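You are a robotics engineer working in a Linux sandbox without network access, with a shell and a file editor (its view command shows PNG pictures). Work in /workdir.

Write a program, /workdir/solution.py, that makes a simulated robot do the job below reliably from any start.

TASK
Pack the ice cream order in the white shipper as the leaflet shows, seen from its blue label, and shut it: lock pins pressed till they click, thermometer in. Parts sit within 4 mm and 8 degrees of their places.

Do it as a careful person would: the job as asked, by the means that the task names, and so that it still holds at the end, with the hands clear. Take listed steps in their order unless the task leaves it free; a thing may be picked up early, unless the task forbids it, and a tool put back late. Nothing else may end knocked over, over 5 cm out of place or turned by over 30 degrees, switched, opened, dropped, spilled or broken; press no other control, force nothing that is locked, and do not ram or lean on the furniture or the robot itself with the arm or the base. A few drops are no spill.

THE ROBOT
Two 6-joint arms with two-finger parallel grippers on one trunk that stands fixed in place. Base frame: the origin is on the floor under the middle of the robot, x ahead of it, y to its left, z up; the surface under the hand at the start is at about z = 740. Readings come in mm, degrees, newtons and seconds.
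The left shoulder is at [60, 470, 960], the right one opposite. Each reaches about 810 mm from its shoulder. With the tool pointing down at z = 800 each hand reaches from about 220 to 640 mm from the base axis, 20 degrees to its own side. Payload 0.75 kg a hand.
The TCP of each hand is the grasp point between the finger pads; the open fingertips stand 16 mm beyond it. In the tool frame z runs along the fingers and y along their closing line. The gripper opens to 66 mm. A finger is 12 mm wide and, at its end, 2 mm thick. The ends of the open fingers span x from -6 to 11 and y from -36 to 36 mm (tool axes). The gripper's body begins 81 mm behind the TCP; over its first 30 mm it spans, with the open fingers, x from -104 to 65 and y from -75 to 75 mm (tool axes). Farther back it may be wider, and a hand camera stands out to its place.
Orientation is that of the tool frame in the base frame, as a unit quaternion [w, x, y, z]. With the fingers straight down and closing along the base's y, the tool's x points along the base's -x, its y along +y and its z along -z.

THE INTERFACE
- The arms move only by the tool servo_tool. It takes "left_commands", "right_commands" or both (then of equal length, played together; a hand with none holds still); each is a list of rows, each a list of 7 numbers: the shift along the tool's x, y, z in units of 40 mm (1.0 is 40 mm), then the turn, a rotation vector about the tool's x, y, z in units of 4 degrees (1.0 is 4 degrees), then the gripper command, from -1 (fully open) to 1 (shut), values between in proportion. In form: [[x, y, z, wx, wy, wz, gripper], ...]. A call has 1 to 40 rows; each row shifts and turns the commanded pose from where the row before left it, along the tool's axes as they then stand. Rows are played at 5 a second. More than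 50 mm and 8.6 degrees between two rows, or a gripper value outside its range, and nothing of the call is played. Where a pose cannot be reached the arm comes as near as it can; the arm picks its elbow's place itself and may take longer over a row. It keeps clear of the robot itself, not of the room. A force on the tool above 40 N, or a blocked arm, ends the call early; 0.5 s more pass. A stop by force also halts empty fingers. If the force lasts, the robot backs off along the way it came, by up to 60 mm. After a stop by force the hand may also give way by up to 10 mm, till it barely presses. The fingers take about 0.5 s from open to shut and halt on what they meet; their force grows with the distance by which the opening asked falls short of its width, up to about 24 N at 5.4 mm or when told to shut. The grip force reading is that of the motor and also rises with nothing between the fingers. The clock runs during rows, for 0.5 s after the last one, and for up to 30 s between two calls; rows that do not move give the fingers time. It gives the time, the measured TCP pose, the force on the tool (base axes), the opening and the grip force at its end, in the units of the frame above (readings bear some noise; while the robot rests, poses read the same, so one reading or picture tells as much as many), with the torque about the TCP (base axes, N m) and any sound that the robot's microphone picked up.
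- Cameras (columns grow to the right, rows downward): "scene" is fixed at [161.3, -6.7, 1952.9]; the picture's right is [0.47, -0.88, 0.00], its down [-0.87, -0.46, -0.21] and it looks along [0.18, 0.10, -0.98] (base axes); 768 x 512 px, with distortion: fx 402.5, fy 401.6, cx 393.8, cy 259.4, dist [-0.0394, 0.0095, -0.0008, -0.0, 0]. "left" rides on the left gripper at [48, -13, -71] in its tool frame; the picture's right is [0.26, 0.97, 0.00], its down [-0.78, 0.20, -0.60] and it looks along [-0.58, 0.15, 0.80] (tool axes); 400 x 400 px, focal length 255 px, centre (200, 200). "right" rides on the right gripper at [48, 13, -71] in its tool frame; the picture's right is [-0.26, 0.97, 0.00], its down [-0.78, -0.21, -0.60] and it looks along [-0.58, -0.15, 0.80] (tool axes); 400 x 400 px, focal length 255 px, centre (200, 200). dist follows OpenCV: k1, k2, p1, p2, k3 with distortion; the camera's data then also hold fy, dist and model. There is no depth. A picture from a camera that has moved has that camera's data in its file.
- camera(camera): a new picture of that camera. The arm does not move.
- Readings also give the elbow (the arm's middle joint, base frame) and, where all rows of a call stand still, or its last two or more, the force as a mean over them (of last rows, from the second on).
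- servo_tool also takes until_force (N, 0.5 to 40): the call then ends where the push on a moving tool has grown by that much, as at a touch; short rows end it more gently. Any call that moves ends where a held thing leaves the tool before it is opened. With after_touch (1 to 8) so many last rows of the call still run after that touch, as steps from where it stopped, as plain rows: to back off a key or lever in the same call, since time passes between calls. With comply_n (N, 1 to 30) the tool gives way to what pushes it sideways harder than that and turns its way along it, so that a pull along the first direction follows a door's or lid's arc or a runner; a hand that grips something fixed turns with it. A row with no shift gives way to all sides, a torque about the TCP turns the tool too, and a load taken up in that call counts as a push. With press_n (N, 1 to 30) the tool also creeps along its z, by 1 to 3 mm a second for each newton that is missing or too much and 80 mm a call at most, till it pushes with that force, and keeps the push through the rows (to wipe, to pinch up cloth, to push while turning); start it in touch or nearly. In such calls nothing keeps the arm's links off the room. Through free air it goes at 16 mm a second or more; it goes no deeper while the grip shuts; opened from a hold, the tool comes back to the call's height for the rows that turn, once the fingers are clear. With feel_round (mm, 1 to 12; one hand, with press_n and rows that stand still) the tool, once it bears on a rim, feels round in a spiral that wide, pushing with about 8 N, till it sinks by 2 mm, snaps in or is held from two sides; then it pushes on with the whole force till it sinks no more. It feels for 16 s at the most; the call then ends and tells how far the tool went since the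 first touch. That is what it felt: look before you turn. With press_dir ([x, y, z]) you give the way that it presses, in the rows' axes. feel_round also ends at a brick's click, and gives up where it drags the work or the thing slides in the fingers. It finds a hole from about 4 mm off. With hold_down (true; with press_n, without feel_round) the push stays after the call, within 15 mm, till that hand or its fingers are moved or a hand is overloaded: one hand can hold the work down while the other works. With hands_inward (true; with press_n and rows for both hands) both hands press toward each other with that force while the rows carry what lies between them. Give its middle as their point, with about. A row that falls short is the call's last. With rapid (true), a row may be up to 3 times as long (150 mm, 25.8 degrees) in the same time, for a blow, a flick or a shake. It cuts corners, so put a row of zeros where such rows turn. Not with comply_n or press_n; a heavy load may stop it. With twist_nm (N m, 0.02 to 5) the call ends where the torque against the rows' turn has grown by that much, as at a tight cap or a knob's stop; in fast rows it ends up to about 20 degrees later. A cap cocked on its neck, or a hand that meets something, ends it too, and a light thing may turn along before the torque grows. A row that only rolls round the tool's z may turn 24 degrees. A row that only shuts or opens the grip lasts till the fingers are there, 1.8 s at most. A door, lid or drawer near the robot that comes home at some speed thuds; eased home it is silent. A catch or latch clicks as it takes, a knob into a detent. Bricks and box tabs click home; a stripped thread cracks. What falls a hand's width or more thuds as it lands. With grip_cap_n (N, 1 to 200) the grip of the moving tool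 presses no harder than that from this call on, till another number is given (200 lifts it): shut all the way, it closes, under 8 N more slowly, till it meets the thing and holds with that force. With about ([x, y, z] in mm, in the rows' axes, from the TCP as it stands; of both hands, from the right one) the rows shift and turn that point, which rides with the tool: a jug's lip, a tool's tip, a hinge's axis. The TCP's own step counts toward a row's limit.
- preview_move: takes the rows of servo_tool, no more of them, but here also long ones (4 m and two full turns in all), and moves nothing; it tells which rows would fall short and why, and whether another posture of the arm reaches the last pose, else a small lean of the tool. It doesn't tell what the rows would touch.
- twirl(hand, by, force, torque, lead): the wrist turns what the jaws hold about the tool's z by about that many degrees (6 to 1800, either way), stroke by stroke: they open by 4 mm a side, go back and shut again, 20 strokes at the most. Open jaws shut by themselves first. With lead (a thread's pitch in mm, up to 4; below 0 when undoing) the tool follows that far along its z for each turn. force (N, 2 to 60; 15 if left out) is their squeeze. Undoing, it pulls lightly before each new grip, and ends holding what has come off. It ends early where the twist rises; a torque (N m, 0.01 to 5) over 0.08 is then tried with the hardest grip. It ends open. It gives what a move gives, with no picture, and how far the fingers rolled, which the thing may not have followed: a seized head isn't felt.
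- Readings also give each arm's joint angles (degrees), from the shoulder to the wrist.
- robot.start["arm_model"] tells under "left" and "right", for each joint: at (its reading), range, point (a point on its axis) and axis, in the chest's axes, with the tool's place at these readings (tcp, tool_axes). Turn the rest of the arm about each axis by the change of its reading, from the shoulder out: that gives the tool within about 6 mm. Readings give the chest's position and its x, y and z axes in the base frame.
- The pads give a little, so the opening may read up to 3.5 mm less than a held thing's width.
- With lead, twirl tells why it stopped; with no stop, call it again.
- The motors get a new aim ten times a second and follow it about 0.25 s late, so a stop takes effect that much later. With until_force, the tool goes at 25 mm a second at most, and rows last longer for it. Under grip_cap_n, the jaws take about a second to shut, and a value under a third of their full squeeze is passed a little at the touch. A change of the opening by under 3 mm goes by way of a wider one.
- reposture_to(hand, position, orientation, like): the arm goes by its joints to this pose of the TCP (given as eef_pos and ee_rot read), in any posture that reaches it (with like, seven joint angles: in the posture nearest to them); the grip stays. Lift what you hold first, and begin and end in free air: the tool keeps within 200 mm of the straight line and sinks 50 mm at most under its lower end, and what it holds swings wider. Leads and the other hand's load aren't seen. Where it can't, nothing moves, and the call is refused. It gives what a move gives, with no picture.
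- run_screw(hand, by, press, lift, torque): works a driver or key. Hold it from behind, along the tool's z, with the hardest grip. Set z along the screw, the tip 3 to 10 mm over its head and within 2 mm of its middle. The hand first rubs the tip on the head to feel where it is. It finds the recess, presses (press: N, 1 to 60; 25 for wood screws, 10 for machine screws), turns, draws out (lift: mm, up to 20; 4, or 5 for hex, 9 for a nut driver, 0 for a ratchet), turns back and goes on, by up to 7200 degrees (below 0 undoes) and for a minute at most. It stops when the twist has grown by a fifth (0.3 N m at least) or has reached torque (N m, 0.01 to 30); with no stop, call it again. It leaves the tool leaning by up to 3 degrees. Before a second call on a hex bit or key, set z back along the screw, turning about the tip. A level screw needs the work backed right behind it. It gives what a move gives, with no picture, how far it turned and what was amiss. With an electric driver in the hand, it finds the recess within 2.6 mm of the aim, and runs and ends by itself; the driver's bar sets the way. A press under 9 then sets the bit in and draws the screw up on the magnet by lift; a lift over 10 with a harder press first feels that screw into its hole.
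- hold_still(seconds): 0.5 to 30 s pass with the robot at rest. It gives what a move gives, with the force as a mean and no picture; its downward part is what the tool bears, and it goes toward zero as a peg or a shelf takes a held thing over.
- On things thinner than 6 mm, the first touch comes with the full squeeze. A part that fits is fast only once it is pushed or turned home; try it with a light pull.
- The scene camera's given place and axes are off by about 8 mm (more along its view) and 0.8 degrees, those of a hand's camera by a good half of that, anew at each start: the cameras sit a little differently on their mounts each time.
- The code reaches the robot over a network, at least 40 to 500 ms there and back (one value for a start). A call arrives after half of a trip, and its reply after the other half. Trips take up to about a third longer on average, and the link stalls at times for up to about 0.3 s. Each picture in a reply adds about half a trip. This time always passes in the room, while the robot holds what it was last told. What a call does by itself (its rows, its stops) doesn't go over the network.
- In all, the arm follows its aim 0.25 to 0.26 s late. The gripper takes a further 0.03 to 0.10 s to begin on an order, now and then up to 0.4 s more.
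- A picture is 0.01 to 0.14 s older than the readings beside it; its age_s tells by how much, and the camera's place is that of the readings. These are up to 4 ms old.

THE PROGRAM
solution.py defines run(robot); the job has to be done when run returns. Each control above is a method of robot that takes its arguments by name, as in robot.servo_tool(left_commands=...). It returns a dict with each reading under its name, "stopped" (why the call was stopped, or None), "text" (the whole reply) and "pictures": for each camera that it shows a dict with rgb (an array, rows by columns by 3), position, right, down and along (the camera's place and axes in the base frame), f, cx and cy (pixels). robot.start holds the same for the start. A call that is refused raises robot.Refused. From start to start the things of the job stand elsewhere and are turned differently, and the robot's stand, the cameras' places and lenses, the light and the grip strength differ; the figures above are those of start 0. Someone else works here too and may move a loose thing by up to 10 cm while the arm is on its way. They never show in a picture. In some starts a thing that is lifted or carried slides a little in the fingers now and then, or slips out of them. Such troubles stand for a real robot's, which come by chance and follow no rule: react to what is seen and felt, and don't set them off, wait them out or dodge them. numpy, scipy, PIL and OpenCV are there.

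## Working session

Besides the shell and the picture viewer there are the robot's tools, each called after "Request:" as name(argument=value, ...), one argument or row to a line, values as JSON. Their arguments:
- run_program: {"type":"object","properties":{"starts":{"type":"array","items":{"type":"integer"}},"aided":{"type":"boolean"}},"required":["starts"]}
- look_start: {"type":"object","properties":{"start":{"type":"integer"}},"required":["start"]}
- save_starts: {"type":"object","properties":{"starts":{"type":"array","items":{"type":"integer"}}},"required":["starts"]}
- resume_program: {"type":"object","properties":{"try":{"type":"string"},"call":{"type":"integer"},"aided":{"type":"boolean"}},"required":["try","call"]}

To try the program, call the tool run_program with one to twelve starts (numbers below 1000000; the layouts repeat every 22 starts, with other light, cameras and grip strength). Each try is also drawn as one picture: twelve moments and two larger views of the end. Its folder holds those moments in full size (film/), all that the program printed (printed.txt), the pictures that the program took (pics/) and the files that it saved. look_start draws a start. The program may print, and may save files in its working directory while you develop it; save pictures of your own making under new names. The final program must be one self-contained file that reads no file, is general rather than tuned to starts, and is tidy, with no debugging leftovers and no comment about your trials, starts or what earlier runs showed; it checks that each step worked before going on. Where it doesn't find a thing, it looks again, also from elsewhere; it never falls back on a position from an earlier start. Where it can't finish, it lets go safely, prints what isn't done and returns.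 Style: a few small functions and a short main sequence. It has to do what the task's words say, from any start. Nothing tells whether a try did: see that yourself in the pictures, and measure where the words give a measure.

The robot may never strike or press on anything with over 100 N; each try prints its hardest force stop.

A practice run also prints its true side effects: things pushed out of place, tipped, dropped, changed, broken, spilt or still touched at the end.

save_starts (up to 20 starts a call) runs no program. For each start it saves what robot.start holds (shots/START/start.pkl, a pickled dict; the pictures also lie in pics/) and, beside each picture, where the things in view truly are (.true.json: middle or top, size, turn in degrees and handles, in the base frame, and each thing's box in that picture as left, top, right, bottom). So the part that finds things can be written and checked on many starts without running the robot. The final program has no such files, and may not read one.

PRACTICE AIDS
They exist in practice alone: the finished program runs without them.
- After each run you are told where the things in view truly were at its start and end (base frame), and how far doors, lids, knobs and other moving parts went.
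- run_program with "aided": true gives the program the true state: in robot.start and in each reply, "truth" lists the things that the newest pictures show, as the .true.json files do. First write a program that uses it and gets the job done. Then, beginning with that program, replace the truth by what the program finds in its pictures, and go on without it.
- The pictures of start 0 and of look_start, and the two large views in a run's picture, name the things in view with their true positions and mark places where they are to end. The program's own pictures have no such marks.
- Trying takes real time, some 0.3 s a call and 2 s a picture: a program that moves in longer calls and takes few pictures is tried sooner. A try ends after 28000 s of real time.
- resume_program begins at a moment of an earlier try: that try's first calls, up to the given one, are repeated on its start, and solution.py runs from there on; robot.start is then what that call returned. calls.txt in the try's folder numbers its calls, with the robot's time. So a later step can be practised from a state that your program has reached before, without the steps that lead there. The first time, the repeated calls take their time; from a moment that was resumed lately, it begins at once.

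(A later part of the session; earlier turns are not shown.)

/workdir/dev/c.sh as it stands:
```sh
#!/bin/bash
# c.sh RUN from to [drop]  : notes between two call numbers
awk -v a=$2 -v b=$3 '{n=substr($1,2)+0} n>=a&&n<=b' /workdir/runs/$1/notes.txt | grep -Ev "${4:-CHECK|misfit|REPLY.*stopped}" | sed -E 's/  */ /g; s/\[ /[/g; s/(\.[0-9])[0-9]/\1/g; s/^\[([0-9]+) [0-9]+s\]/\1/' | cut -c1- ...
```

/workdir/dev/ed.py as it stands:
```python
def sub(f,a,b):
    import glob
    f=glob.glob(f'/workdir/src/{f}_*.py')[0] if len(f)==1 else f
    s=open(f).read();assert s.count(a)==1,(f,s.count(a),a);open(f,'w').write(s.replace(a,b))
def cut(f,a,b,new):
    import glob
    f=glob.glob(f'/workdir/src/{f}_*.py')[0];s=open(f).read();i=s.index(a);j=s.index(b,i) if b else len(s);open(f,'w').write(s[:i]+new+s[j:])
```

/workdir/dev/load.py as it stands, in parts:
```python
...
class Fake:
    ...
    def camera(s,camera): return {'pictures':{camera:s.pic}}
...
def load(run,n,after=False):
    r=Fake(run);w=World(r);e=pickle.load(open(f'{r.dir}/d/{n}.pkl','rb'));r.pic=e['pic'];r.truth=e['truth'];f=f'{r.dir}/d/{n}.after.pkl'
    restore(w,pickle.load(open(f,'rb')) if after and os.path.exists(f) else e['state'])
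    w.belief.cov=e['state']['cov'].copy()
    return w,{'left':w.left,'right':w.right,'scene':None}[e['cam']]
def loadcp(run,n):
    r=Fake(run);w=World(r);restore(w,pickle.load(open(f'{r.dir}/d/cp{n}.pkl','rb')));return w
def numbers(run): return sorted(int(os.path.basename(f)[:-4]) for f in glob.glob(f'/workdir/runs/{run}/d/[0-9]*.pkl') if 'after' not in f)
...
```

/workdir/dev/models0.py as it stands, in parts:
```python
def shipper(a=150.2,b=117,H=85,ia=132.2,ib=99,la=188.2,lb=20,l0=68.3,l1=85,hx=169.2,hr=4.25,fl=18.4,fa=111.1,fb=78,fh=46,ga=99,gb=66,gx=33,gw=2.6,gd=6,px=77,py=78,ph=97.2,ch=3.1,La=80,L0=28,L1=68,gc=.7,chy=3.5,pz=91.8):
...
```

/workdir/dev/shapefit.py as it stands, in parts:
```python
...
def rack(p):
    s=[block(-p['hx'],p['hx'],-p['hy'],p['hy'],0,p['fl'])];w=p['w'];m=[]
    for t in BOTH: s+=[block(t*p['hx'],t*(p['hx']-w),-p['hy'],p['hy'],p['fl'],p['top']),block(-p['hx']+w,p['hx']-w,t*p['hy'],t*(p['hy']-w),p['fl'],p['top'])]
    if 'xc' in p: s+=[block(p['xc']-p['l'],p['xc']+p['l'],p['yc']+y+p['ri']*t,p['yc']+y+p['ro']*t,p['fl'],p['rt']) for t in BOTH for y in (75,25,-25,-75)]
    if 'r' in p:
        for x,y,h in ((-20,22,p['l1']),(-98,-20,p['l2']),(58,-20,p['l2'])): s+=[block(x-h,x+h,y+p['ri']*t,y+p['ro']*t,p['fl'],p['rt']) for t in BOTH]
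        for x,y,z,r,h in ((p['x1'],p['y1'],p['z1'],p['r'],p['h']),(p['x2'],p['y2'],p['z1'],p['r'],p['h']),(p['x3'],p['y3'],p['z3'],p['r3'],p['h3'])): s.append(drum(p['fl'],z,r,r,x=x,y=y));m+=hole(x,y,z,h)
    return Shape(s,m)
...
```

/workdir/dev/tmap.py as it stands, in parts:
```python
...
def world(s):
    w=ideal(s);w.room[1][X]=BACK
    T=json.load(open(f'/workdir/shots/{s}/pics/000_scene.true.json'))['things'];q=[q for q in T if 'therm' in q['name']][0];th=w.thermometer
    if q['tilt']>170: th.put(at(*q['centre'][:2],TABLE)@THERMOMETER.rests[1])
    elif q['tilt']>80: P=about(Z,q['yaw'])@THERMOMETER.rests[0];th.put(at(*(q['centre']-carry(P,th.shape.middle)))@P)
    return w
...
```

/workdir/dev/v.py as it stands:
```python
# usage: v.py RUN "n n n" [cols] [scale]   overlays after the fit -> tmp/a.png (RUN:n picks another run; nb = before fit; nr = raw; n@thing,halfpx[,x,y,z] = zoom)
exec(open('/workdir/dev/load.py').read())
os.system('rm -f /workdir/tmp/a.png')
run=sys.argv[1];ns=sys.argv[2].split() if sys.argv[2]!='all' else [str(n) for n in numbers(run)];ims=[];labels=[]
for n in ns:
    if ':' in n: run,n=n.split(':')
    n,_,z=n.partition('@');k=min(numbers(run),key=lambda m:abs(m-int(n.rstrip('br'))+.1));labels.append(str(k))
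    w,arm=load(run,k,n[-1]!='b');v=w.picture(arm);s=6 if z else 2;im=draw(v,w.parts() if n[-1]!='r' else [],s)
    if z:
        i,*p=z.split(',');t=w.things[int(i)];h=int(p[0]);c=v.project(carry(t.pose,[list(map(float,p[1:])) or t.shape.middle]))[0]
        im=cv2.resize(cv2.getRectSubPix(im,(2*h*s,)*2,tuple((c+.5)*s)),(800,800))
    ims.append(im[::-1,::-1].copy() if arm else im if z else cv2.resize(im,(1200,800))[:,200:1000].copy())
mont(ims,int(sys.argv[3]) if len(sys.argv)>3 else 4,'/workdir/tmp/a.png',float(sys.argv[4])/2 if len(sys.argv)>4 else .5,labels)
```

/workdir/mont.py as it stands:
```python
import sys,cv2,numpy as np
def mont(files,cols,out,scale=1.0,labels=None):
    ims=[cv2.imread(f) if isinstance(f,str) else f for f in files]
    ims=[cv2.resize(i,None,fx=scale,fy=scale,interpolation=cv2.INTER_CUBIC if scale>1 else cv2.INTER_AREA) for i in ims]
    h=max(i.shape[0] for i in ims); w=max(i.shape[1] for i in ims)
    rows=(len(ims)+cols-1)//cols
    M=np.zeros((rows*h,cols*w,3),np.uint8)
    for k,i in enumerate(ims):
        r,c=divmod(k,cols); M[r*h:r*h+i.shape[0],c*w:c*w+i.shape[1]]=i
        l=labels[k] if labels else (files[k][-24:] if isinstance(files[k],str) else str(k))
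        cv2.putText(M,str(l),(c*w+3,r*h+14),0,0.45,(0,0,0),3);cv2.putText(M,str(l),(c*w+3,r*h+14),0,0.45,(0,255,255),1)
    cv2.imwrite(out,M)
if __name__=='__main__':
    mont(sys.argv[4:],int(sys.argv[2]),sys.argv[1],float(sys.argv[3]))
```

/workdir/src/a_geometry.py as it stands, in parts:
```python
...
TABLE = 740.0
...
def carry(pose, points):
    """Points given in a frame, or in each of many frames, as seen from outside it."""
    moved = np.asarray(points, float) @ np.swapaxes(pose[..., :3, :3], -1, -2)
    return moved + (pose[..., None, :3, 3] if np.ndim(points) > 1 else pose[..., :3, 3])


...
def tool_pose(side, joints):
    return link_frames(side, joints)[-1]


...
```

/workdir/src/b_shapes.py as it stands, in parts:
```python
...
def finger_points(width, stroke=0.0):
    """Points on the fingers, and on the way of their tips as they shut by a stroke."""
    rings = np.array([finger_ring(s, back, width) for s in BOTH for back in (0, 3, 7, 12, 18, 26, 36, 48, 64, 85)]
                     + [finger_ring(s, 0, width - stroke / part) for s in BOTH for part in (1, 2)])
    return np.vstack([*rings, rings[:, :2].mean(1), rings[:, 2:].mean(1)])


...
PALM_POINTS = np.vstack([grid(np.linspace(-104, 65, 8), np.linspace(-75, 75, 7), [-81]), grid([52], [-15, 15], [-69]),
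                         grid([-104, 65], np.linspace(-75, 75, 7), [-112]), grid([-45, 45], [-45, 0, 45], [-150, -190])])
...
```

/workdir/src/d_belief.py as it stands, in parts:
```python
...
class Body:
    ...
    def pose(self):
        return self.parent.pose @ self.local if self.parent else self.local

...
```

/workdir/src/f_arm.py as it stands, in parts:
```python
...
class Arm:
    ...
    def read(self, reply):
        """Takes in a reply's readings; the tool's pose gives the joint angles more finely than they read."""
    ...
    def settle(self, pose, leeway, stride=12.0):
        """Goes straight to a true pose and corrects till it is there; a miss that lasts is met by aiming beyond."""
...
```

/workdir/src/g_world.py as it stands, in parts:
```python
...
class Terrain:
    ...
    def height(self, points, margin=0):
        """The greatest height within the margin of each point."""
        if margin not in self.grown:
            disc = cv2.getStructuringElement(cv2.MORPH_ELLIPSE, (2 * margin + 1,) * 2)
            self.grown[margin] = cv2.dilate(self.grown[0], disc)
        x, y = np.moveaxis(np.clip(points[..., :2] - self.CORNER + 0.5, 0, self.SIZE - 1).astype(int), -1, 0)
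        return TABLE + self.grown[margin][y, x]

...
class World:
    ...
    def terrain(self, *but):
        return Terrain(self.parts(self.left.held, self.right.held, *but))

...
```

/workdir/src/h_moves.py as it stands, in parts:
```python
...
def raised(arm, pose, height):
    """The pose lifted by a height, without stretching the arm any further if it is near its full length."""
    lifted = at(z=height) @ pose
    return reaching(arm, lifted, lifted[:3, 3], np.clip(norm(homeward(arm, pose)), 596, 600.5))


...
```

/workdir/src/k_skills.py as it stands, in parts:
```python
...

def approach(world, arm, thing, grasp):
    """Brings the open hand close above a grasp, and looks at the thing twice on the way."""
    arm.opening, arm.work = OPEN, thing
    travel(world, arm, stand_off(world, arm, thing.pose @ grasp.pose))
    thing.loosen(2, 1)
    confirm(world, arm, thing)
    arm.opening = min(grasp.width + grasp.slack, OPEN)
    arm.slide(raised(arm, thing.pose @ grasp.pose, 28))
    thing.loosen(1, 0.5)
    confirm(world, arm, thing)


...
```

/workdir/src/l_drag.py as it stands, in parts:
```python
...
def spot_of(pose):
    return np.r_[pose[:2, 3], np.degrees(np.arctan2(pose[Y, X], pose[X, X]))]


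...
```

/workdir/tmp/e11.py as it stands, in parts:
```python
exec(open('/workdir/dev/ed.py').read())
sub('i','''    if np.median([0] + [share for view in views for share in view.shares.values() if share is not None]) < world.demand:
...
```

```bash
cd /workdir; dev/c.sh 033_start114 1051 1066 "zzz" 30 | cut -c1-600; dev/c.sh 033_start114 1111 1135 "zzz" 30 | cut -c1-200; python - <<'E'
exec(open('dev/load.py').read())
w=loadcp('033_start114',1051)
print(w.thermometer.pose, w.shipper.pose[:3,3], spot_of(w.shipper.pose), spot_of(w.rack.pose))
print([n for n in numbers('033_start114') if 1050<n<1130])
E
```

```text
1051 look S brtr3:79 dira2:80 li1:87 sh0:87 th19:97 lopi17:100
1051 CHECKPOINT thermometer
1051 misfit thermometer 289.8 176.3
1051 plan thermometer left 23.0 start 1.6 162
1053 look L dira2:88 th19:67 brtr3:60 sh0:80 li1:80
1055 look L dira2:82 th19:72 brtr3:49! sh0:78
1060 REPLY servo_tool {'stopped in row 4 (left hand)': 'the force on the tool passed its limit at 45 N (the readings are from after the stop); the commanded pose is now t
1061 MISHAP the left arm did not get there (stopped in row 4 (left hand): the force on the tool passed its limit at 45 N (the readings are from after the stop); the comma
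1061 CHECKPOINT mishap
1066 look S dira2:84 brtr3:79 li1:91 sh0:91 th19:92 lopi17:100 lopi18:100
1066 CHECKPOINT thermometer
1066 misfit thermometer 288.5 177.4
1066 plan thermometer left 23.7 start 1.5 162
1111 look S dira2:85 brtr3:80 li1:91 sh0:91 th19:94 lopi18:100 lopi17:100
1111 CHECKPOINT thermometer
1111 misfit thermometer 288.3 177.8
1111 plan thermometer left 25.9 start 1.8 162
1114 look L th19:73 dira2:95
1116 look L th19:77 dira2:70
1118 at grasp [-1.3 -0.4 -1.0 0.3 -0.8 0.5] [35. 33. 128. -55. 55. 161.]
1120 gripped 36.4
1121 stop [514.7 618.8 759.0 -69.2 69.2 69.2] 13.4 10.1
1124 look L th19:89
1125 over [-2.1 1.7 -0.1 -0.0 -0.0 0.0] in hand [0.6 0.1 0.5 -0.2 0.4 0.1] [-6. 45. 92. -58. 55. -56.]
1126 lower [2.3 -1.7 0.7 0.1 0.1 -0.3] [0. 0. 0.]
1127 lower [2.0 -1.7 0.6 0.1 0.3 -0.2] [-0.5 -0.3 -1.3]
1128 lower [2.2 -1.6 0.5 0.2 0.2 -0.4] [-1. -0.7 -2.6]
1133 look L th19:92
1133 CHECKPOINT thermometer
1133 misfit thermometer 388.2 92.7
1133 plan thermometer left 7.4 start 0.6 162
[[ -0.96  -0.28   0.07 345.26]
 [ -0.28   0.96  -0.01 439.49]
 [ -0.06  -0.03  -1.   798.32]
 [  0.     0.     0.     1.  ]] [569.76 279.67 740.  ] [569.76 279.67  97.72] [382.89 220.77 -89.76]
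[1051, 1053, 1055, 1066, 1068, 1070, 1081, 1083, 1085, 1096, 1098, 1100, 1111, 1114, 1116, 1124]
```

```bash
cd /workdir; python dev/v.py 033_start114 "1051 1053 1055 1116" 2 1.4; ls runs/033_start114 runs/033_start114/d | head -12; sed -n 1055,1066p runs/033_start114/calls.txt | cut -c1-300; cat src/f_arm.py
```

```text
runs/033_start114:
calls.txt
d
film
film.png
notes.txt
pics
printed.txt
solution.py

runs/033_start114/d:
10.after.pkl
1055 2059.6 s camera
1056 2062.0 s servo_tool
1057 2063.5 s servo_tool
1058 2065.2 s servo_tool
1059 2067.0 s servo_tool
1060 2068.4 s servo_tool
1061 2069.3 s reposture_to
1062 2070.6 s servo_tool
1063 2073.0 s servo_tool
1064 2074.9 s servo_tool
1065 2076.0 s servo_tool
1066 2076.2 s camera
# ---------------------------------------------------------------- moving an arm

FRICTION = np.array([0.15, 0.42, 0.38, 0.12, 0.22, 0.18])
GIVE = np.array([0.35, 0.27, 0.18, 0.7, 0.6, 1.0])  # degrees for each N m
PLAY = np.full(6, 0.07)


def camera_pose(position, right, down, along):
    u, _, v = np.linalg.svd(np.transpose([right, down, along]))
    pose = at(*position)
    pose[:3, :3] = u @ v
    return pose


class Arm:
    """An arm whose joints stand off their readings and trail their commands."""

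    def __init__(self, robot, belief, name, side):
        self.robot, self.belief, self.name, self.side = robot, belief, name, side
        self.offset, self.play = belief.add([1.5, 1, 1, 3, 1.5, 3]), belief.add(PLAY)
        mount = camera_pose((48, -13 * side, -71), (0.257 * side, 0.9664, 0),
                            (-0.7754, 0.206 * side, -0.597), (-0.5768, 0.1535 * side, 0.8023))
        self.camera = Body(belief, self, mount, (3.2, 3.2, 7, 0.5, 0.5, 0.5))
        self.bias, self.friction = np.zeros(6), FRICTION.copy()
        self.other = self.command = self.work = self.held = self.grasp = None
        self.opening, self.angles, self.shunned = OPEN, np.zeros(6), []
        self.read(robot.start)

    def read(self, reply):
        """Takes in a reply's readings; the tool's pose gives the joint angles more finely than they read."""
        w, x, y, z = reply[self.name + "_ee_rot"]
        read = at(*reply[self.name + "_eef_pos"])
        read[:3, :3] = Rotation.from_quat([x, y, z, w]).as_matrix()
        angles = np.delete(np.array(reply[self.name + "_joint angles"], float), 2)
        errors = to_step(inv(read) @ tool_pose(self.side, angles + 0.01 * np.eye(7, 6)))
        slopes = (errors[:6] - errors[6]) / 0.01
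        angles -= np.linalg.solve(slopes @ slopes.T + 2 * np.eye(6), slopes @ errors[6])
        travel = abs(angles - self.angles).max()
        if travel > 0.06:
            self.belief.reset(self.play, PLAY)
            self.belief.widen(self.offset, np.full(6, 0.002 * np.sqrt(travel)))
        self.angles, self.width = angles, reply[self.name + "_grip_width"]

    @property
    def error(self):
        return self.belief.mean[self.offset] + self.belief.mean[self.play]

    @property
    def joints(self):
        return self.angles + self.error

    @property
    def pose(self):
        return tool_pose(self.side, self.joints)

    def twists(self):
        twists = np.zeros((6, len(self.belief.mean)))
        frames = zip(link_frames(self.side, self.joints), JOINT_AXES)
        twists[:, self.offset] = twists[:, self.play] = np.transpose(
            [turning(frame, axis) * (-self.side if axis == Z else 1) for frame, axis in frames])
        return twists

    def parts(self):
        """The shapes of the arm with their poses, the two fingers first."""
        frames = link_frames(self.side, self.joints)
        return ([(FINGERS[s], frames[-1] @ at(y=s * self.width / 2)) for s in BOTH] + [(PALM, frames[-1])]
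                + [(shape, frames[k]) for k, shape in LINKS.items()])

    def bearing(self, angles, push):
        """How far the command must lead the joints to push down with so many newtons."""
        heights = carry(tool_pose(self.side, angles + np.eye(7, 6)), FINGERTIP)[:, Z]
        return -GIVE * push * np.degrees(heights[:6] - heights[6]) / 1000

    def lead(self, angles, ways=0):
        """The command that holds the joints at these angles against their load, and their friction in these ways."""
        lever = 0.65 * np.sin(np.radians(angles[1] + 11)) + 0.43 * np.sin(np.radians(angles[1] + angles[2]))
        sag = self.bearing(angles, self.held.kind.weight if self.held else 0) + [0, 1.45 * lever, 0.35, 0, 0, 0]
        return angles + self.bias - sag + ways * (self.friction + [0, 0.65 * abs(sag[1]), 0, 0, 0, 0])

    def take_command(self):
        """Gives the arm a command that is known exactly, where it stands."""
        self.bias = np.array([0, -0.2, 0, 0, 0, 0])
        self.command = tool_pose(self.side, self.lead(self.angles))
        x, y, z, w = Rotation.from_matrix(self.command[:3, :3]).as_quat().tolist()
        with contextlib.suppress(self.robot.Refused):
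            self.read(self.robot.reposture_to(hand=self.name, position=self.command[:3, 3].tolist(),
                                              orientation=[w, x, y, z], like=np.insert(self.angles, 2, 0).tolist()))

    def send(self, commands):
        """Plays commanded poses, one for each row."""
        rows = []
        for command in commands:
            for pose in between(self.command, command, 48, 8.3):
                step = to_step(inv(self.command) @ pose) / [40, 40, 40, 4, 4, 4]
                rows.append([*step.tolist(), float(1 - 2 * self.opening / OPEN)])
                self.command = pose
        for first in range(0, len(rows), 40):
            reply = self.robot.servo_tool(**{self.name + "_commands": rows[first:first + 40]})
            self.read(reply)
            self.other.read(reply)
            if self.work and any(sound in str(reply.get("heard")) for sound in ("snap", "click")):
                self.work.clicked = True
            if reply["stopped"] or "out of reach" in reply["text"]:
                self.take_command()
                raise Trouble(f"the {self.name} arm did not get there ({reply['stopped'] or 'out of reach'})")

    def follow(self, path, learn=True, push=0.0):
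        """Goes through true joint angles, leading each joint by its friction, and rests without that lead."""
        stand, ways, commands = self.angles, np.zeros(6), []
        start = self.angles  #D
        path = np.unwrap([stand, *(np.asarray(path) - self.error)], period=360, axis=0)[1:]
        for angles in np.clip(path, JOINT_LOW - 2, JOINT_HIGH + 2):
            moves = abs(angles - stand) > 0.045
            ways, stand = np.where(moves, np.sign(angles - stand), ways), np.where(moves, angles, stand)
            commands.append(self.lead(angles, ways))
        commands += [commands[-1]] * 2 + [self.lead(angles)]
        self.send(tool_pose(self.side, commands + self.bearing(angles, push)))
        short = np.clip((angles - self.angles) * ways, -0.6, 0.6)
        MOVES.append((self.side, learn, start, angles, self.angles, ways, self.lead(angles) - angles, self.lead(angles, 1) - self.lead(angles)))  #D
        if learn:
            self.bias += short * ways * 0.4
            self.friction = np.clip(self.friction + short * 0.1, FRICTION / 3, FRICTION * 2.5)

    def slide(self, pose, stride=12.0, learn=True):
        """Goes straight to a true pose."""
        path = solve_joints(self.side, between(self.pose, pose, stride))
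        if np.isnan(path).any():
            raise Trouble(f"the {self.name} arm does not reach that far")
        self.follow(path, learn)

    def settle(self, pose, leeway, stride=12.0):
        """Goes straight to a true pose and corrects till it is there; a miss that lasts is met by aiming beyond."""
        lead = last = np.zeros(3)
        for tries in range(9):
            self.slide(at(*lead) @ pose, stride)
            miss = (self.pose - pose)[:3, 3]
            if norm(miss) > 22 or min(norm(last), miss @ unit(last)) > 9:
                raise Trouble(f"something is in the {self.name} hand's way")
            if norm(miss * [1, 1, 0.5]) < leeway * max(1, tries / 5):
                break
            lead, last = np.clip(lead - miss / 2, -3, 3) if miss @ last > 0.7 * last @ last else lead / 2, miss

    def grip(self, opening):
        self.opening = float(np.clip(opening, 0, OPEN))
        self.send([self.command] * 2)


def joint_way(side, start, end):
    """Joint angles from start to end, a row apart; slower at both ends and where the arm is stretched."""
    poses = tool_pose(side, np.linspace(start, end, 9))
    steps = to_step(inv(poses[:-1]) @ poses[1:])
    rows = 8 * max(norm(steps[:, :3], axis=1).max() / 36, norm(steps[:, 3:], axis=1).max() / 7.5, 0.01)
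    shares = [0.0]
    while (share := shares[-1]) < 1:
        elbow = start[2] + share * (end[2] - start[2])
        pace = np.clip(min((elbow - 16) / 34, 0.4 + 0.4 * rows * min(share, 1 - share)), 0.25, 1)
        shares.append(min(share + pace / rows, 1))
    return start + np.outer(shares[1:], end - start)
```

View /workdir/tmp/a.png

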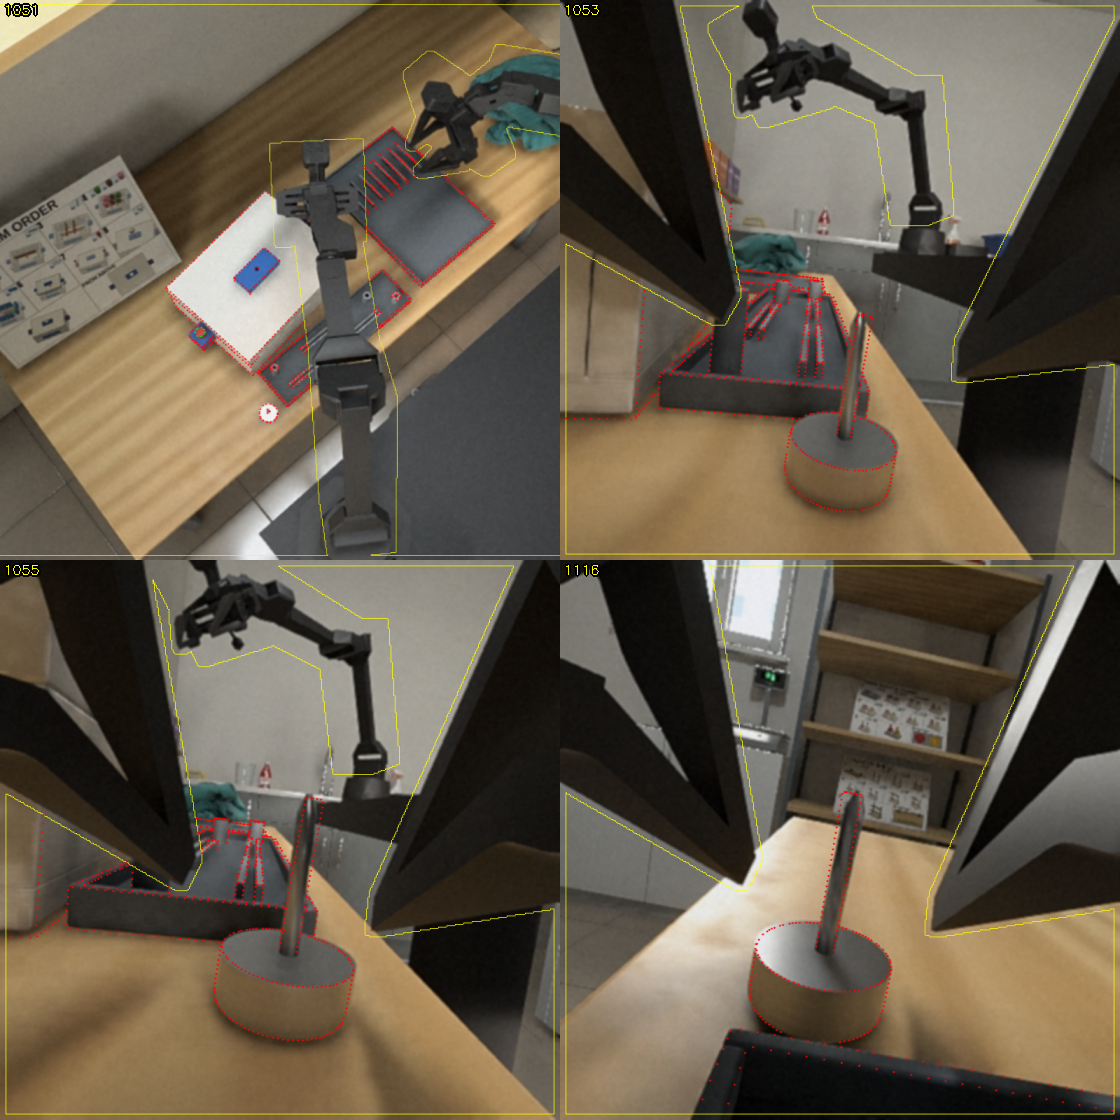

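```bash
cd /workdir; grep -n "PALM\|FINGERTIP\|def finger_points" -A1 src/b_shapes.py | head -50; sed -n '/^class Terrain/,/^class\|^def/p' src/*.py | head -50; python - <<'E'
exec(open('dev/load.py').read())
for n in (1055,1070,1085,1100,1116):
    w,arm=load('033_start114',n,True)
    p=arm.pose
    print(n,'lean',np.degrees(np.arccos(-p[2,2])),'tcp',p[:3,3],'y',p[:3,1],'cam',arm.camera.pose[:3,3],'palm low',np.sort(carry(p,PALM_POINTS)[:,2])[:3]-28, arm.joints)
E
ls runs/033_start114/*.pkl runs/033_start114/d/m* 2>/dev/null; grep -n "MOVES" dev/hooks.py
```

```text
182:FINGERTIP = np.array([3.65, 0.0, 15.9])
183:PADS = at(*FINGERTIP) @ at(z=-4)
184-
--
190:    return [(x, y, FINGERTIP[Z] - back) for x, y in ((far, inner), (near, inner), (near, outer), (far, outer))]
191-
--
205:def finger_points(width, stroke=0.0):
206-    """Points on the fingers, and on the way of their tips as they shut by a stroke."""
--
213:PALM = Shape([block(-104, 65, -75, 75, -135, -81)])
214:PALM_POINTS = np.vstack([grid(np.linspace(-104, 65, 8), np.linspace(-75, 75, 7), [-81]), grid([52], [-15, 15], [-69]),
215-                         grid([-104, 65], np.linspace(-75, 75, 7), [-112]), grid([-45, 45], [-45, 0, 45], [-150, -190])])
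class Terrain:
    """A map of the heights of shapes on the table."""
    CORNER, SIZE = np.array([100, -900]), np.array([900, 2000])

    def __init__(self, parts):
        heights = np.zeros(self.SIZE[::-1], np.uint8)
        solids = [carry(pose, solid.corners) for shape, pose in parts for solid in shape.solids]
        for corners in sorted(solids, key=lambda corners: corners[:, Z].max()):
            outline = cv2.convexHull((corners[:, :2] - self.CORNER).round().astype(np.int32))
            cv2.fillConvexPoly(heights, outline, int(np.clip(corners[:, Z].max() - TABLE + 0.5, 0, 255)))
        self.grown = {0: heights}

    def height(self, points, margin=0):
        """The greatest height within the margin of each point."""
        if margin not in self.grown:
            disc = cv2.getStructuringElement(cv2.MORPH_ELLIPSE, (2 * margin + 1,) * 2)
            self.grown[margin] = cv2.dilate(self.grown[0], disc)
        x, y = np.moveaxis(np.clip(points[..., :2] - self.CORNER + 0.5, 0, self.SIZE - 1).astype(int), -1, 0)
        return TABLE + self.grown[margin][y, x]

    def gap(self, points, margin):
        """How far each set of points stays above everything within the margin."""
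        return (points[..., Z] - self.height(points, margin)).min(-1)


@dataclass(eq=False)
class Place:
1055 lean 49.07293665596744 tcp [356.13 449.4  784.77] y [ 0.97 -0.24  0.06] cam [362.37 537.14 793.76] palm low [756.07 757.68 759.29] [ -21.52   32.21  120.44   44.22   66.58 -159.81]
1070 lean 39.17668535886529 tcp [354.16 446.73 780.81] y [-0.87  0.49 -0.04] cam [366.71 447.75 868.32] palm low [746.78 747.87 748.97] [-14.42  30.07 117.84  32.25  64.    22.69]
1085 lean 40.28395897269789 tcp [348.15 447.35 779.46] y [-1.   -0.03 -0.04] cam [358.88 456.44 866.72] palm low [743.32 744.25 745.18] [-20.88  24.72 132.1   52.96  50.99  25.76]
1100 lean 50.31577627734121 tcp [347.81 443.93 782.54] y [1.   0.05 0.04] cam [329.22 530.03 789.95] palm low [753.65 754.53 755.41] [ -24.73   29.6   130.11   56.76   59.6  -160.48]
1116 lean 45.05816293751232 tcp [347.51 431.88 784.96] y [-0.98  0.2  -0.04] cam [343.68 345.11 801.33] palm low [765.46 766.39 767.31] [ 34.63  26.82 129.55 -52.09  56.92 156.45]
runs/033_start114/d/moves.pkl
6:MOVES = []
86:    pickle.dump(MOVES, open("d/moves.pkl", "wb")); note("END real", round(time.time() - _LOG["t0"]), "cpu", round(time.process_time()))
```

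```bash
cd /workdir; sed -n 178,219p src/b_shapes.py; cat > tmp/t13.py <<'E'
exec(open('dev/load.py').read())
M=pickle.load(open('runs/033_start114/d/moves.pkl','rb'))
for n in (1055,1070,1085,1100,1116):
    w,arm=load('033_start114',n,True)
    k=min(range(len(M)),key=lambda k:abs(M[k][2]-arm.angles).max()+(M[k][0]!=arm.side)*100)
    print(n,k)
    for m in M[k:k+5]:
        a,b=tool_pose(1,m[3]+arm.error),tool_pose(1,m[4]+arm.error)
        if b[2,3]>775: break
        print('   aim',a[:3,3],'got',b[:3,3],'down in tool',-b[2,:3],'support',round(b[2,3]-740,1),'palm low',carry(b,PALM_POINTS)[:,2].min().round(1),PALM_POINTS[carry(b,PALM_POINTS)[:,2].argmin()],'finger low',carry(b,finger_points(arm.opening))[:,2].min().round(1))
E
python tmp/t13.py | head -40
```

```text
    return Shape([block(-half, half, -2, 2, *whole, "card")]
                 + [block(a, b, -2, 2, *slotted, "card") for a, b in zip(cuts[::2], cuts[1::2])])


FINGERTIP = np.array([3.65, 0.0, 15.9])
PADS = at(*FINGERTIP) @ at(z=-4)


def finger_ring(s, back, width):
    """A finger's cross-section, so far back from its tip, in the tool's frame."""
    far, near = -1.31 - 0.359 * back, 8.62 + 0.204 * back
    inner, outer = s * (width / 2 - 0.05 + 0.1 * back), s * (width / 2 + 1.53 + 0.435 * back)
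    return [(x, y, FINGERTIP[Z] - back) for x, y in ((far, inner), (near, inner), (near, outer), (far, outer))]


def fingers_shape(width):
    """Both fingers with the edges that their own camera sees."""
    solids, marks = [], []
    for s in BOTH:
        tip = finger_ring(s, 0, width)
        solids.append(Solid(finger_ring(s, 55, width), tip, "dark"))
        marks += lines(finger_ring(s, 55, width)[0], tip[0], tip[1], facing=(1, 0, 0))
        marks += lines(tip[2], finger_ring(s, 40, width)[2], facing=(1, 0, 0))
    return Shape(solids, marks, outlined=False)


@functools.cache
def finger_points(width, stroke=0.0):
    """Points on the fingers, and on the way of their tips as they shut by a stroke."""
    rings = np.array([finger_ring(s, back, width) for s in BOTH for back in (0, 3, 7, 12, 18, 26, 36, 48, 64, 85)]
                     + [finger_ring(s, 0, width - stroke / part) for s in BOTH for part in (1, 2)])
    return np.vstack([*rings, rings[:, :2].mean(1), rings[:, 2:].mean(1)])


FINGERS = {s: Shape([Solid(finger_ring(s, 80, 0), finger_ring(s, 0, 0))]) for s in BOTH}
PALM = Shape([block(-104, 65, -75, 75, -135, -81)])
PALM_POINTS = np.vstack([grid(np.linspace(-104, 65, 8), np.linspace(-75, 75, 7), [-81]), grid([52], [-15, 15], [-69]),
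                         grid([-104, 65], np.linspace(-75, 75, 7), [-112]), grid([-45, 45], [-45, 0, 45], [-150, -190])])
LINKS = {1: Shape([block(-35, 85, -50, 50, 0, 335)]), 2: Shape([block(-35, 35, -45, 45, -30, 330)]),
         4: Shape([block(-35, 35, -40, 40, -30, 70)])}


1055 647
   aim [350.74 444.54 756.82] got [357.19 448.07 759.47] down in tool [ 0.76 -0.05  0.65] support 19.5 palm low 759.2 [ 65. -75. -81.] finger low 741.1
   aim [351.36 445.01 756.68] got [357.11 448.22 759.55] down in tool [ 0.76 -0.06  0.65] support 19.6 palm low 758.6 [ 65. -75. -81.] finger low 741.0
   aim [348.48 443.41 755.24] got [356.65 448.57 759.17] down in tool [ 0.76 -0.06  0.65] support 19.2 palm low 758.3 [ 65. -75. -81.] finger low 740.7
   aim [348.36 442.01 753.99] got [356.68 448.39 759.18] down in tool [ 0.76 -0.06  0.65] support 19.2 palm low 758.2 [ 65. -75. -81.] finger low 740.6
1070 655
   aim [354.35 447.4  753.25] got [356.63 449.23 755.72] down in tool [-0.62  0.05  0.78] support 15.7 palm low 750.4 [-104.   75.  -81.] finger low 741.1
   aim [354.55 447.55 752.96] got [356.61 449.46 755.61] down in tool [-0.62  0.05  0.78] support 15.6 palm low 750.5 [-104.   75.  -81.] finger low 741.1
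   aim [353.52 446.6  751.64] got [356.31 449.69 755.74] down in tool [-0.62  0.05  0.78] support 15.7 palm low 750.4 [-104.   75.  -81.] finger low 741.1
   aim [352.64 445.53 750.24] got [356.52 449.57 755.65] down in tool [-0.62  0.05  0.78] support 15.6 palm low 750.3 [-104.   75.  -81.] finger low 741.0
1085 663
   aim [349.37 448.73 753.13] got [350.77 449.9  755.59] down in tool [-0.65  0.05  0.76] support 15.6 palm low 746.4 [-104.   75.  -81.] finger low 741.3
   aim [349.6  448.7  753.06] got [350.95 449.78 755.49] down in tool [-0.65  0.05  0.76] support 15.5 palm low 746.5 [-104.   75.  -81.] finger low 741.2
   aim [348.92 448.16 751.84] got [350.78 450.02 755.41] down in tool [-0.65  0.05  0.76] support 15.4 palm low 746.3 [-104.   75.  -81.] finger low 741.2
   aim [348.33 447.5  750.66] got [350.87 449.91 755.38] down in tool [-0.65  0.05  0.76] support 15.4 palm low 746.2 [-104.   75.  -81.] finger low 741.1
1100 671
   aim [349.21 444.65 756.92] got [349.74 445.75 758.58] down in tool [ 0.77 -0.04  0.64] support 18.6 palm low 757.2 [ 65. -75. -81.] finger low 740.8
   aim [349.2  444.54 756.93] got [349.65 445.77 758.56] down in tool [ 0.77 -0.04  0.63] support 18.6 palm low 757.0 [ 65. -75. -81.] finger low 740.8
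   aim [348.98 443.92 756.11] got [349.76 445.74 758.57] down in tool [ 0.77 -0.04  0.64] support 18.6 palm low 757.1 [ 65. -75. -81.] finger low 740.8
   aim [348.7  443.32 755.29] got [350.04 445.67 758.57] down in tool [ 0.77 -0.04  0.64] support 18.6 palm low 757.0 [ 65. -75. -81.] finger low 740.7
1116 679
   aim [348.7  433.27 757.42] got [349.44 433.67 759.68] down in tool [0.71 0.04 0.71] support 19.7 palm low 767.7 [ 65.  75. -81.] finger low 741.2
   aim [349.14 432.98 757.59] got [349.5  433.09 759.32] down in tool [0.72 0.04 0.69] support 19.3 palm low 765.9 [ 65.  75. -81.] finger low 741.1
```

```bash
cd /workdir; python - <<'E'
exec(open('dev/ed.py').read())
sub('k','''    approach(world, arm, thing, grasp)
    arm.settle(raised(arm, thing.pose @ grasp.pose, 0), 1.2, 8)
''','''    """Shuts the fingers on a thing, keeping their tips off the surface beneath it."""
    approach(world, arm, thing, grasp)
    pose, floor = thing.pose @ grasp.pose, min(world.terrain(thing).height(thing.middle), TABLE + 8)
    sunk = floor + 2 - carry(pose, finger_points(arm.opening))[:, Z].min()
    arm.settle(raised(arm, pose, np.clip(sunk, 0, 4)), 1.2, 8)
''')
E
dev/c.sh 033_start100 398 425 "zzz" 40 | cut -c1-220;  dev/c.sh 033_start100 515 545 "lower" 30 | cut -c1-220; dev/c.sh 033_start114 622 640 "zzz" 20 | cut -c1-220
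```

```text
399 look L brtr3:62 chcu14:93 icbr9:91 icbr10:92 lopi17:84 icbr8:92
401 at grasp [0.3 0.7 0.9 -0.0 0.0 -0.1] [53. 49. 63. 1. 68. -6.]
403 gripped 52.8
404 stop seat 3.3 0
407 look R sh0:83 dira2:88 li1:89 picu15:78 picu16:75 chcu13:67 lodi4:88 stcu12:94 shdi6:87 shdi5:83 stcu11:67 chcu14:46!
408 look L sh0:84 stcu11:89 stcu12:87 lodi4:98 picu16:100 shdi5:100 shdi6:93 picu15:89 chcu13:92 chcu14:96
410 look R sh0:84 dira2:88 li1:85 picu15:79 picu16:75 chcu13:74 lodi4:87 shdi6:78 stcu12:75 shdi5:68 stcu11:82 chcu14:18!
410 found in hand 60 [-21.1 -0.1 11.8 -0.1 51.9 0.1]
411 look L sh0:85 picu16:58 stcu11:96 stcu12:86 shdi6:72 lodi4:77 shdi5:70 chcu13:78 picu15:80 chcu14:31!
411 MISHAP the chocolate cup has swung in the fingers
411 CHECKPOINT mishap
412 look S li1:92 brtr3:71 dira2:78 sh0:91 icbr7:92 icbr8:82 th19:84 icbr9:84 lopi18:89 picu15:69 icbr10:78
412 CHECKPOINT chocolate cup
412 stop [382.4 22.7 748. 0. 0. 0. ] 11.1 8.0
415 look L dira2:59 brtr3:49! icbr9:75 sh0:43! icbr8:26! icbr7:81 chcu14:37!
415 found in hand -60 [0.4 -0.6 -0.3 -1.6 -0.8 0.1]
415 MISHAP the chocolate cup has swung in the fingers
415 CHECKPOINT mishap
416 look S sh0:89 dira2:82 li1:92 brtr3:71 icbr9:88 icbr8:81 icbr7:91 icbr10:92 lodi4:86 shdi6:90 shdi5:80 stcu12:75 chcu13:78 stcu11:72 picu16:76 picu15:83 th19:89 lopi1
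416 CHECKPOINT chocolate cup
416 stop seat 3.8 0
419 look R sh0:84 dira2:90 li1:97 picu16:71 picu15:67 chcu13:73 lodi4:89 shdi5:74 stcu12:85 shdi6:70 stcu11:82 chcu14:86
420 look L sh0:83 shdi6:98 picu16:77 li1:94 picu15:81 lodi4:84 stcu11:92 chcu13:88 shdi5:81 stcu12:100 chcu14:91
422 look R sh0:87 dira2:87 li1:99 picu16:77 picu15:71 chcu13:83 lodi4:92 shdi5:63 stcu12:95 shdi6:68 stcu11:86 chcu14:69
423 look L sh0:82 shdi6:99 picu16:75 li1:92 stcu11:94 lodi4:79 picu15:85 shdi5:76 chcu13:83 stcu12:96 chcu14:91
425 over [-0.5 0.2 -0.2 -0.0 0.0 0.1] in hand [0.4 -0.5 -0.5 -1.9 -0.3 -0.0] [9. 29. 87. 1. 62. 60.]
528 look R sh0:83 li1:74 icbr8:92 icbr7:92 stcu11:89 picu16:95 chcu13:70 chcu14:67 stcu12:82 picu15:82 lodi4:77 dira2:85 shdi6:91 shdi5:100
529 look L dira2:86 sh0:86 li1:89 stcu12:81 icbr8:52! stcu11:90 lodi4:97 shdi5:98 chcu14:92
530 look L dira2:90 sh0:84 li1:91 stcu12:84 icbr8:19! stcu11:89 lodi4:97 shdi5:98 chcu14:92
530 MISHAP the ice brick has moved
530 CHECKPOINT mishap
531 look S sh0:88 li1:92 dira2:78 brtr3:74 shdi6:81 icbr10:97 icbr9:95 shdi5:89 stcu12:74 lodi4:77 stcu11:72 chcu13:75 chcu14:74 th19:92 lopi17:91 lopi18:89 picu16:80 pic
531 STOCK ice brick False 1
534 look L sh0:83 icbr8:93 dira2:86 icbr7:99 stcu11:86 chcu13:81 picu16:76 lodi4:70 shdi5:98 shdi6:89 stcu12:86 chcu14:58 picu15:91 li1:100
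536 look L dira2:47! sh0:90 li1:98 shdi5:93 icbr8:37! chcu14:75 chcu13:76 shdi6:100 th19:80 lodi4:95 stcu12:100 picu15:89 stcu11:100
538 look L sh0:90 dira2:87 li1:89 lodi4:85 shdi6:95 picu16:72 chcu14:90 picu15:86 chcu13:67 shdi5:95 stcu12:80 stcu11:75 th19:88
540 look L sh0:82 dira2:86 li1:87 picu15:85 chcu13:77 chcu14:80 lodi4:87 shdi6:80 stcu12:84 stcu11:80 icbr7:84 shdi5:80 picu16:69
540 candidates ice brick (0.6, array([473., 385., 798.]), 5) (0.3, array([500., 395., 820.]), 88) (0.2, array([459., 383., 810.]), 9) [534, 536, 538, 540]
542 look L sh0:86 dira2:85 icbr8:89 picu15:85 li1:86 chcu13:86 chcu14:76 stcu12:91 lodi4:82 stcu11:85 shdi6:90 icbr7:94 shdi5:100
544 look L sh0:75 icbr8:92 brtr3:40! dira2:86 chcu13:71 icbr7:81 picu16:87 shdi5:95 stcu11:84 stcu12:96 chcu14:82 picu15:81 shdi6:93 lodi4:88
544 CHECKPOINT ice brick
544 misfit ice brick 3.5 6.5
625 at grasp [-1.0 -0.5 -2.0 0.7 -0.3 0.0] [26. 50. 59. -21. 67. 86.]
627 gripped 53.0
628 stop seat 2.2 0
630 look R sh0:95 stcu12:88 stcu11:88 chcu13:72 lodi4:78 li1:94 shdi6:43! picu15:84 picu16:80 shdi5:64 chcu14:61
631 look L sh0:89 picu16:91 lodi4:60 chcu13:89 shdi6:96 shdi5:91 stcu11:23! picu15:96 li1:100 chcu14:59
633 look R sh0:96 stcu12:87 stcu11:90 chcu13:76 picu15:80 lodi4:82 li1:94 shdi6:47! picu16:79 shdi5:56 chcu14:65
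634 look L sh0:94 picu16:93 lodi4:67 chcu13:86 shdi6:100 stcu11:41! shdi5:95 li1:91 picu15:100 chcu14:61
634 MISHAP the chocolate cup has swung in the fingers
634 CHECKPOINT mishap
635 look S sh0:94 li1:94 dira2:83 brtr3:77 icbr10:96 icbr7:96 icbr8:95 icbr9:94 picu15:69 th19:97 picu16:87 lodi4:84 lopi17:87
635 CHECKPOINT chocolate cup
635 stop seat 0.9 0
637 look R sh0:94 stcu12:84 stcu11:89 picu15:71 chcu13:75 lodi4:82 li1:96 shdi6:47! picu16:89 shdi5:54! chcu14:89
638 look L sh0:89 lodi4:92 stcu12:85 picu15:82 shdi5:14! stcu11:95 shdi6:14! chcu13:91 chcu14:86
640 look R sh0:96 stcu12:86 stcu11:90 chcu13:80 picu15:72 lodi4:82 li1:94 shdi6:45! picu16:81 shdi5:49! chcu14:73
```

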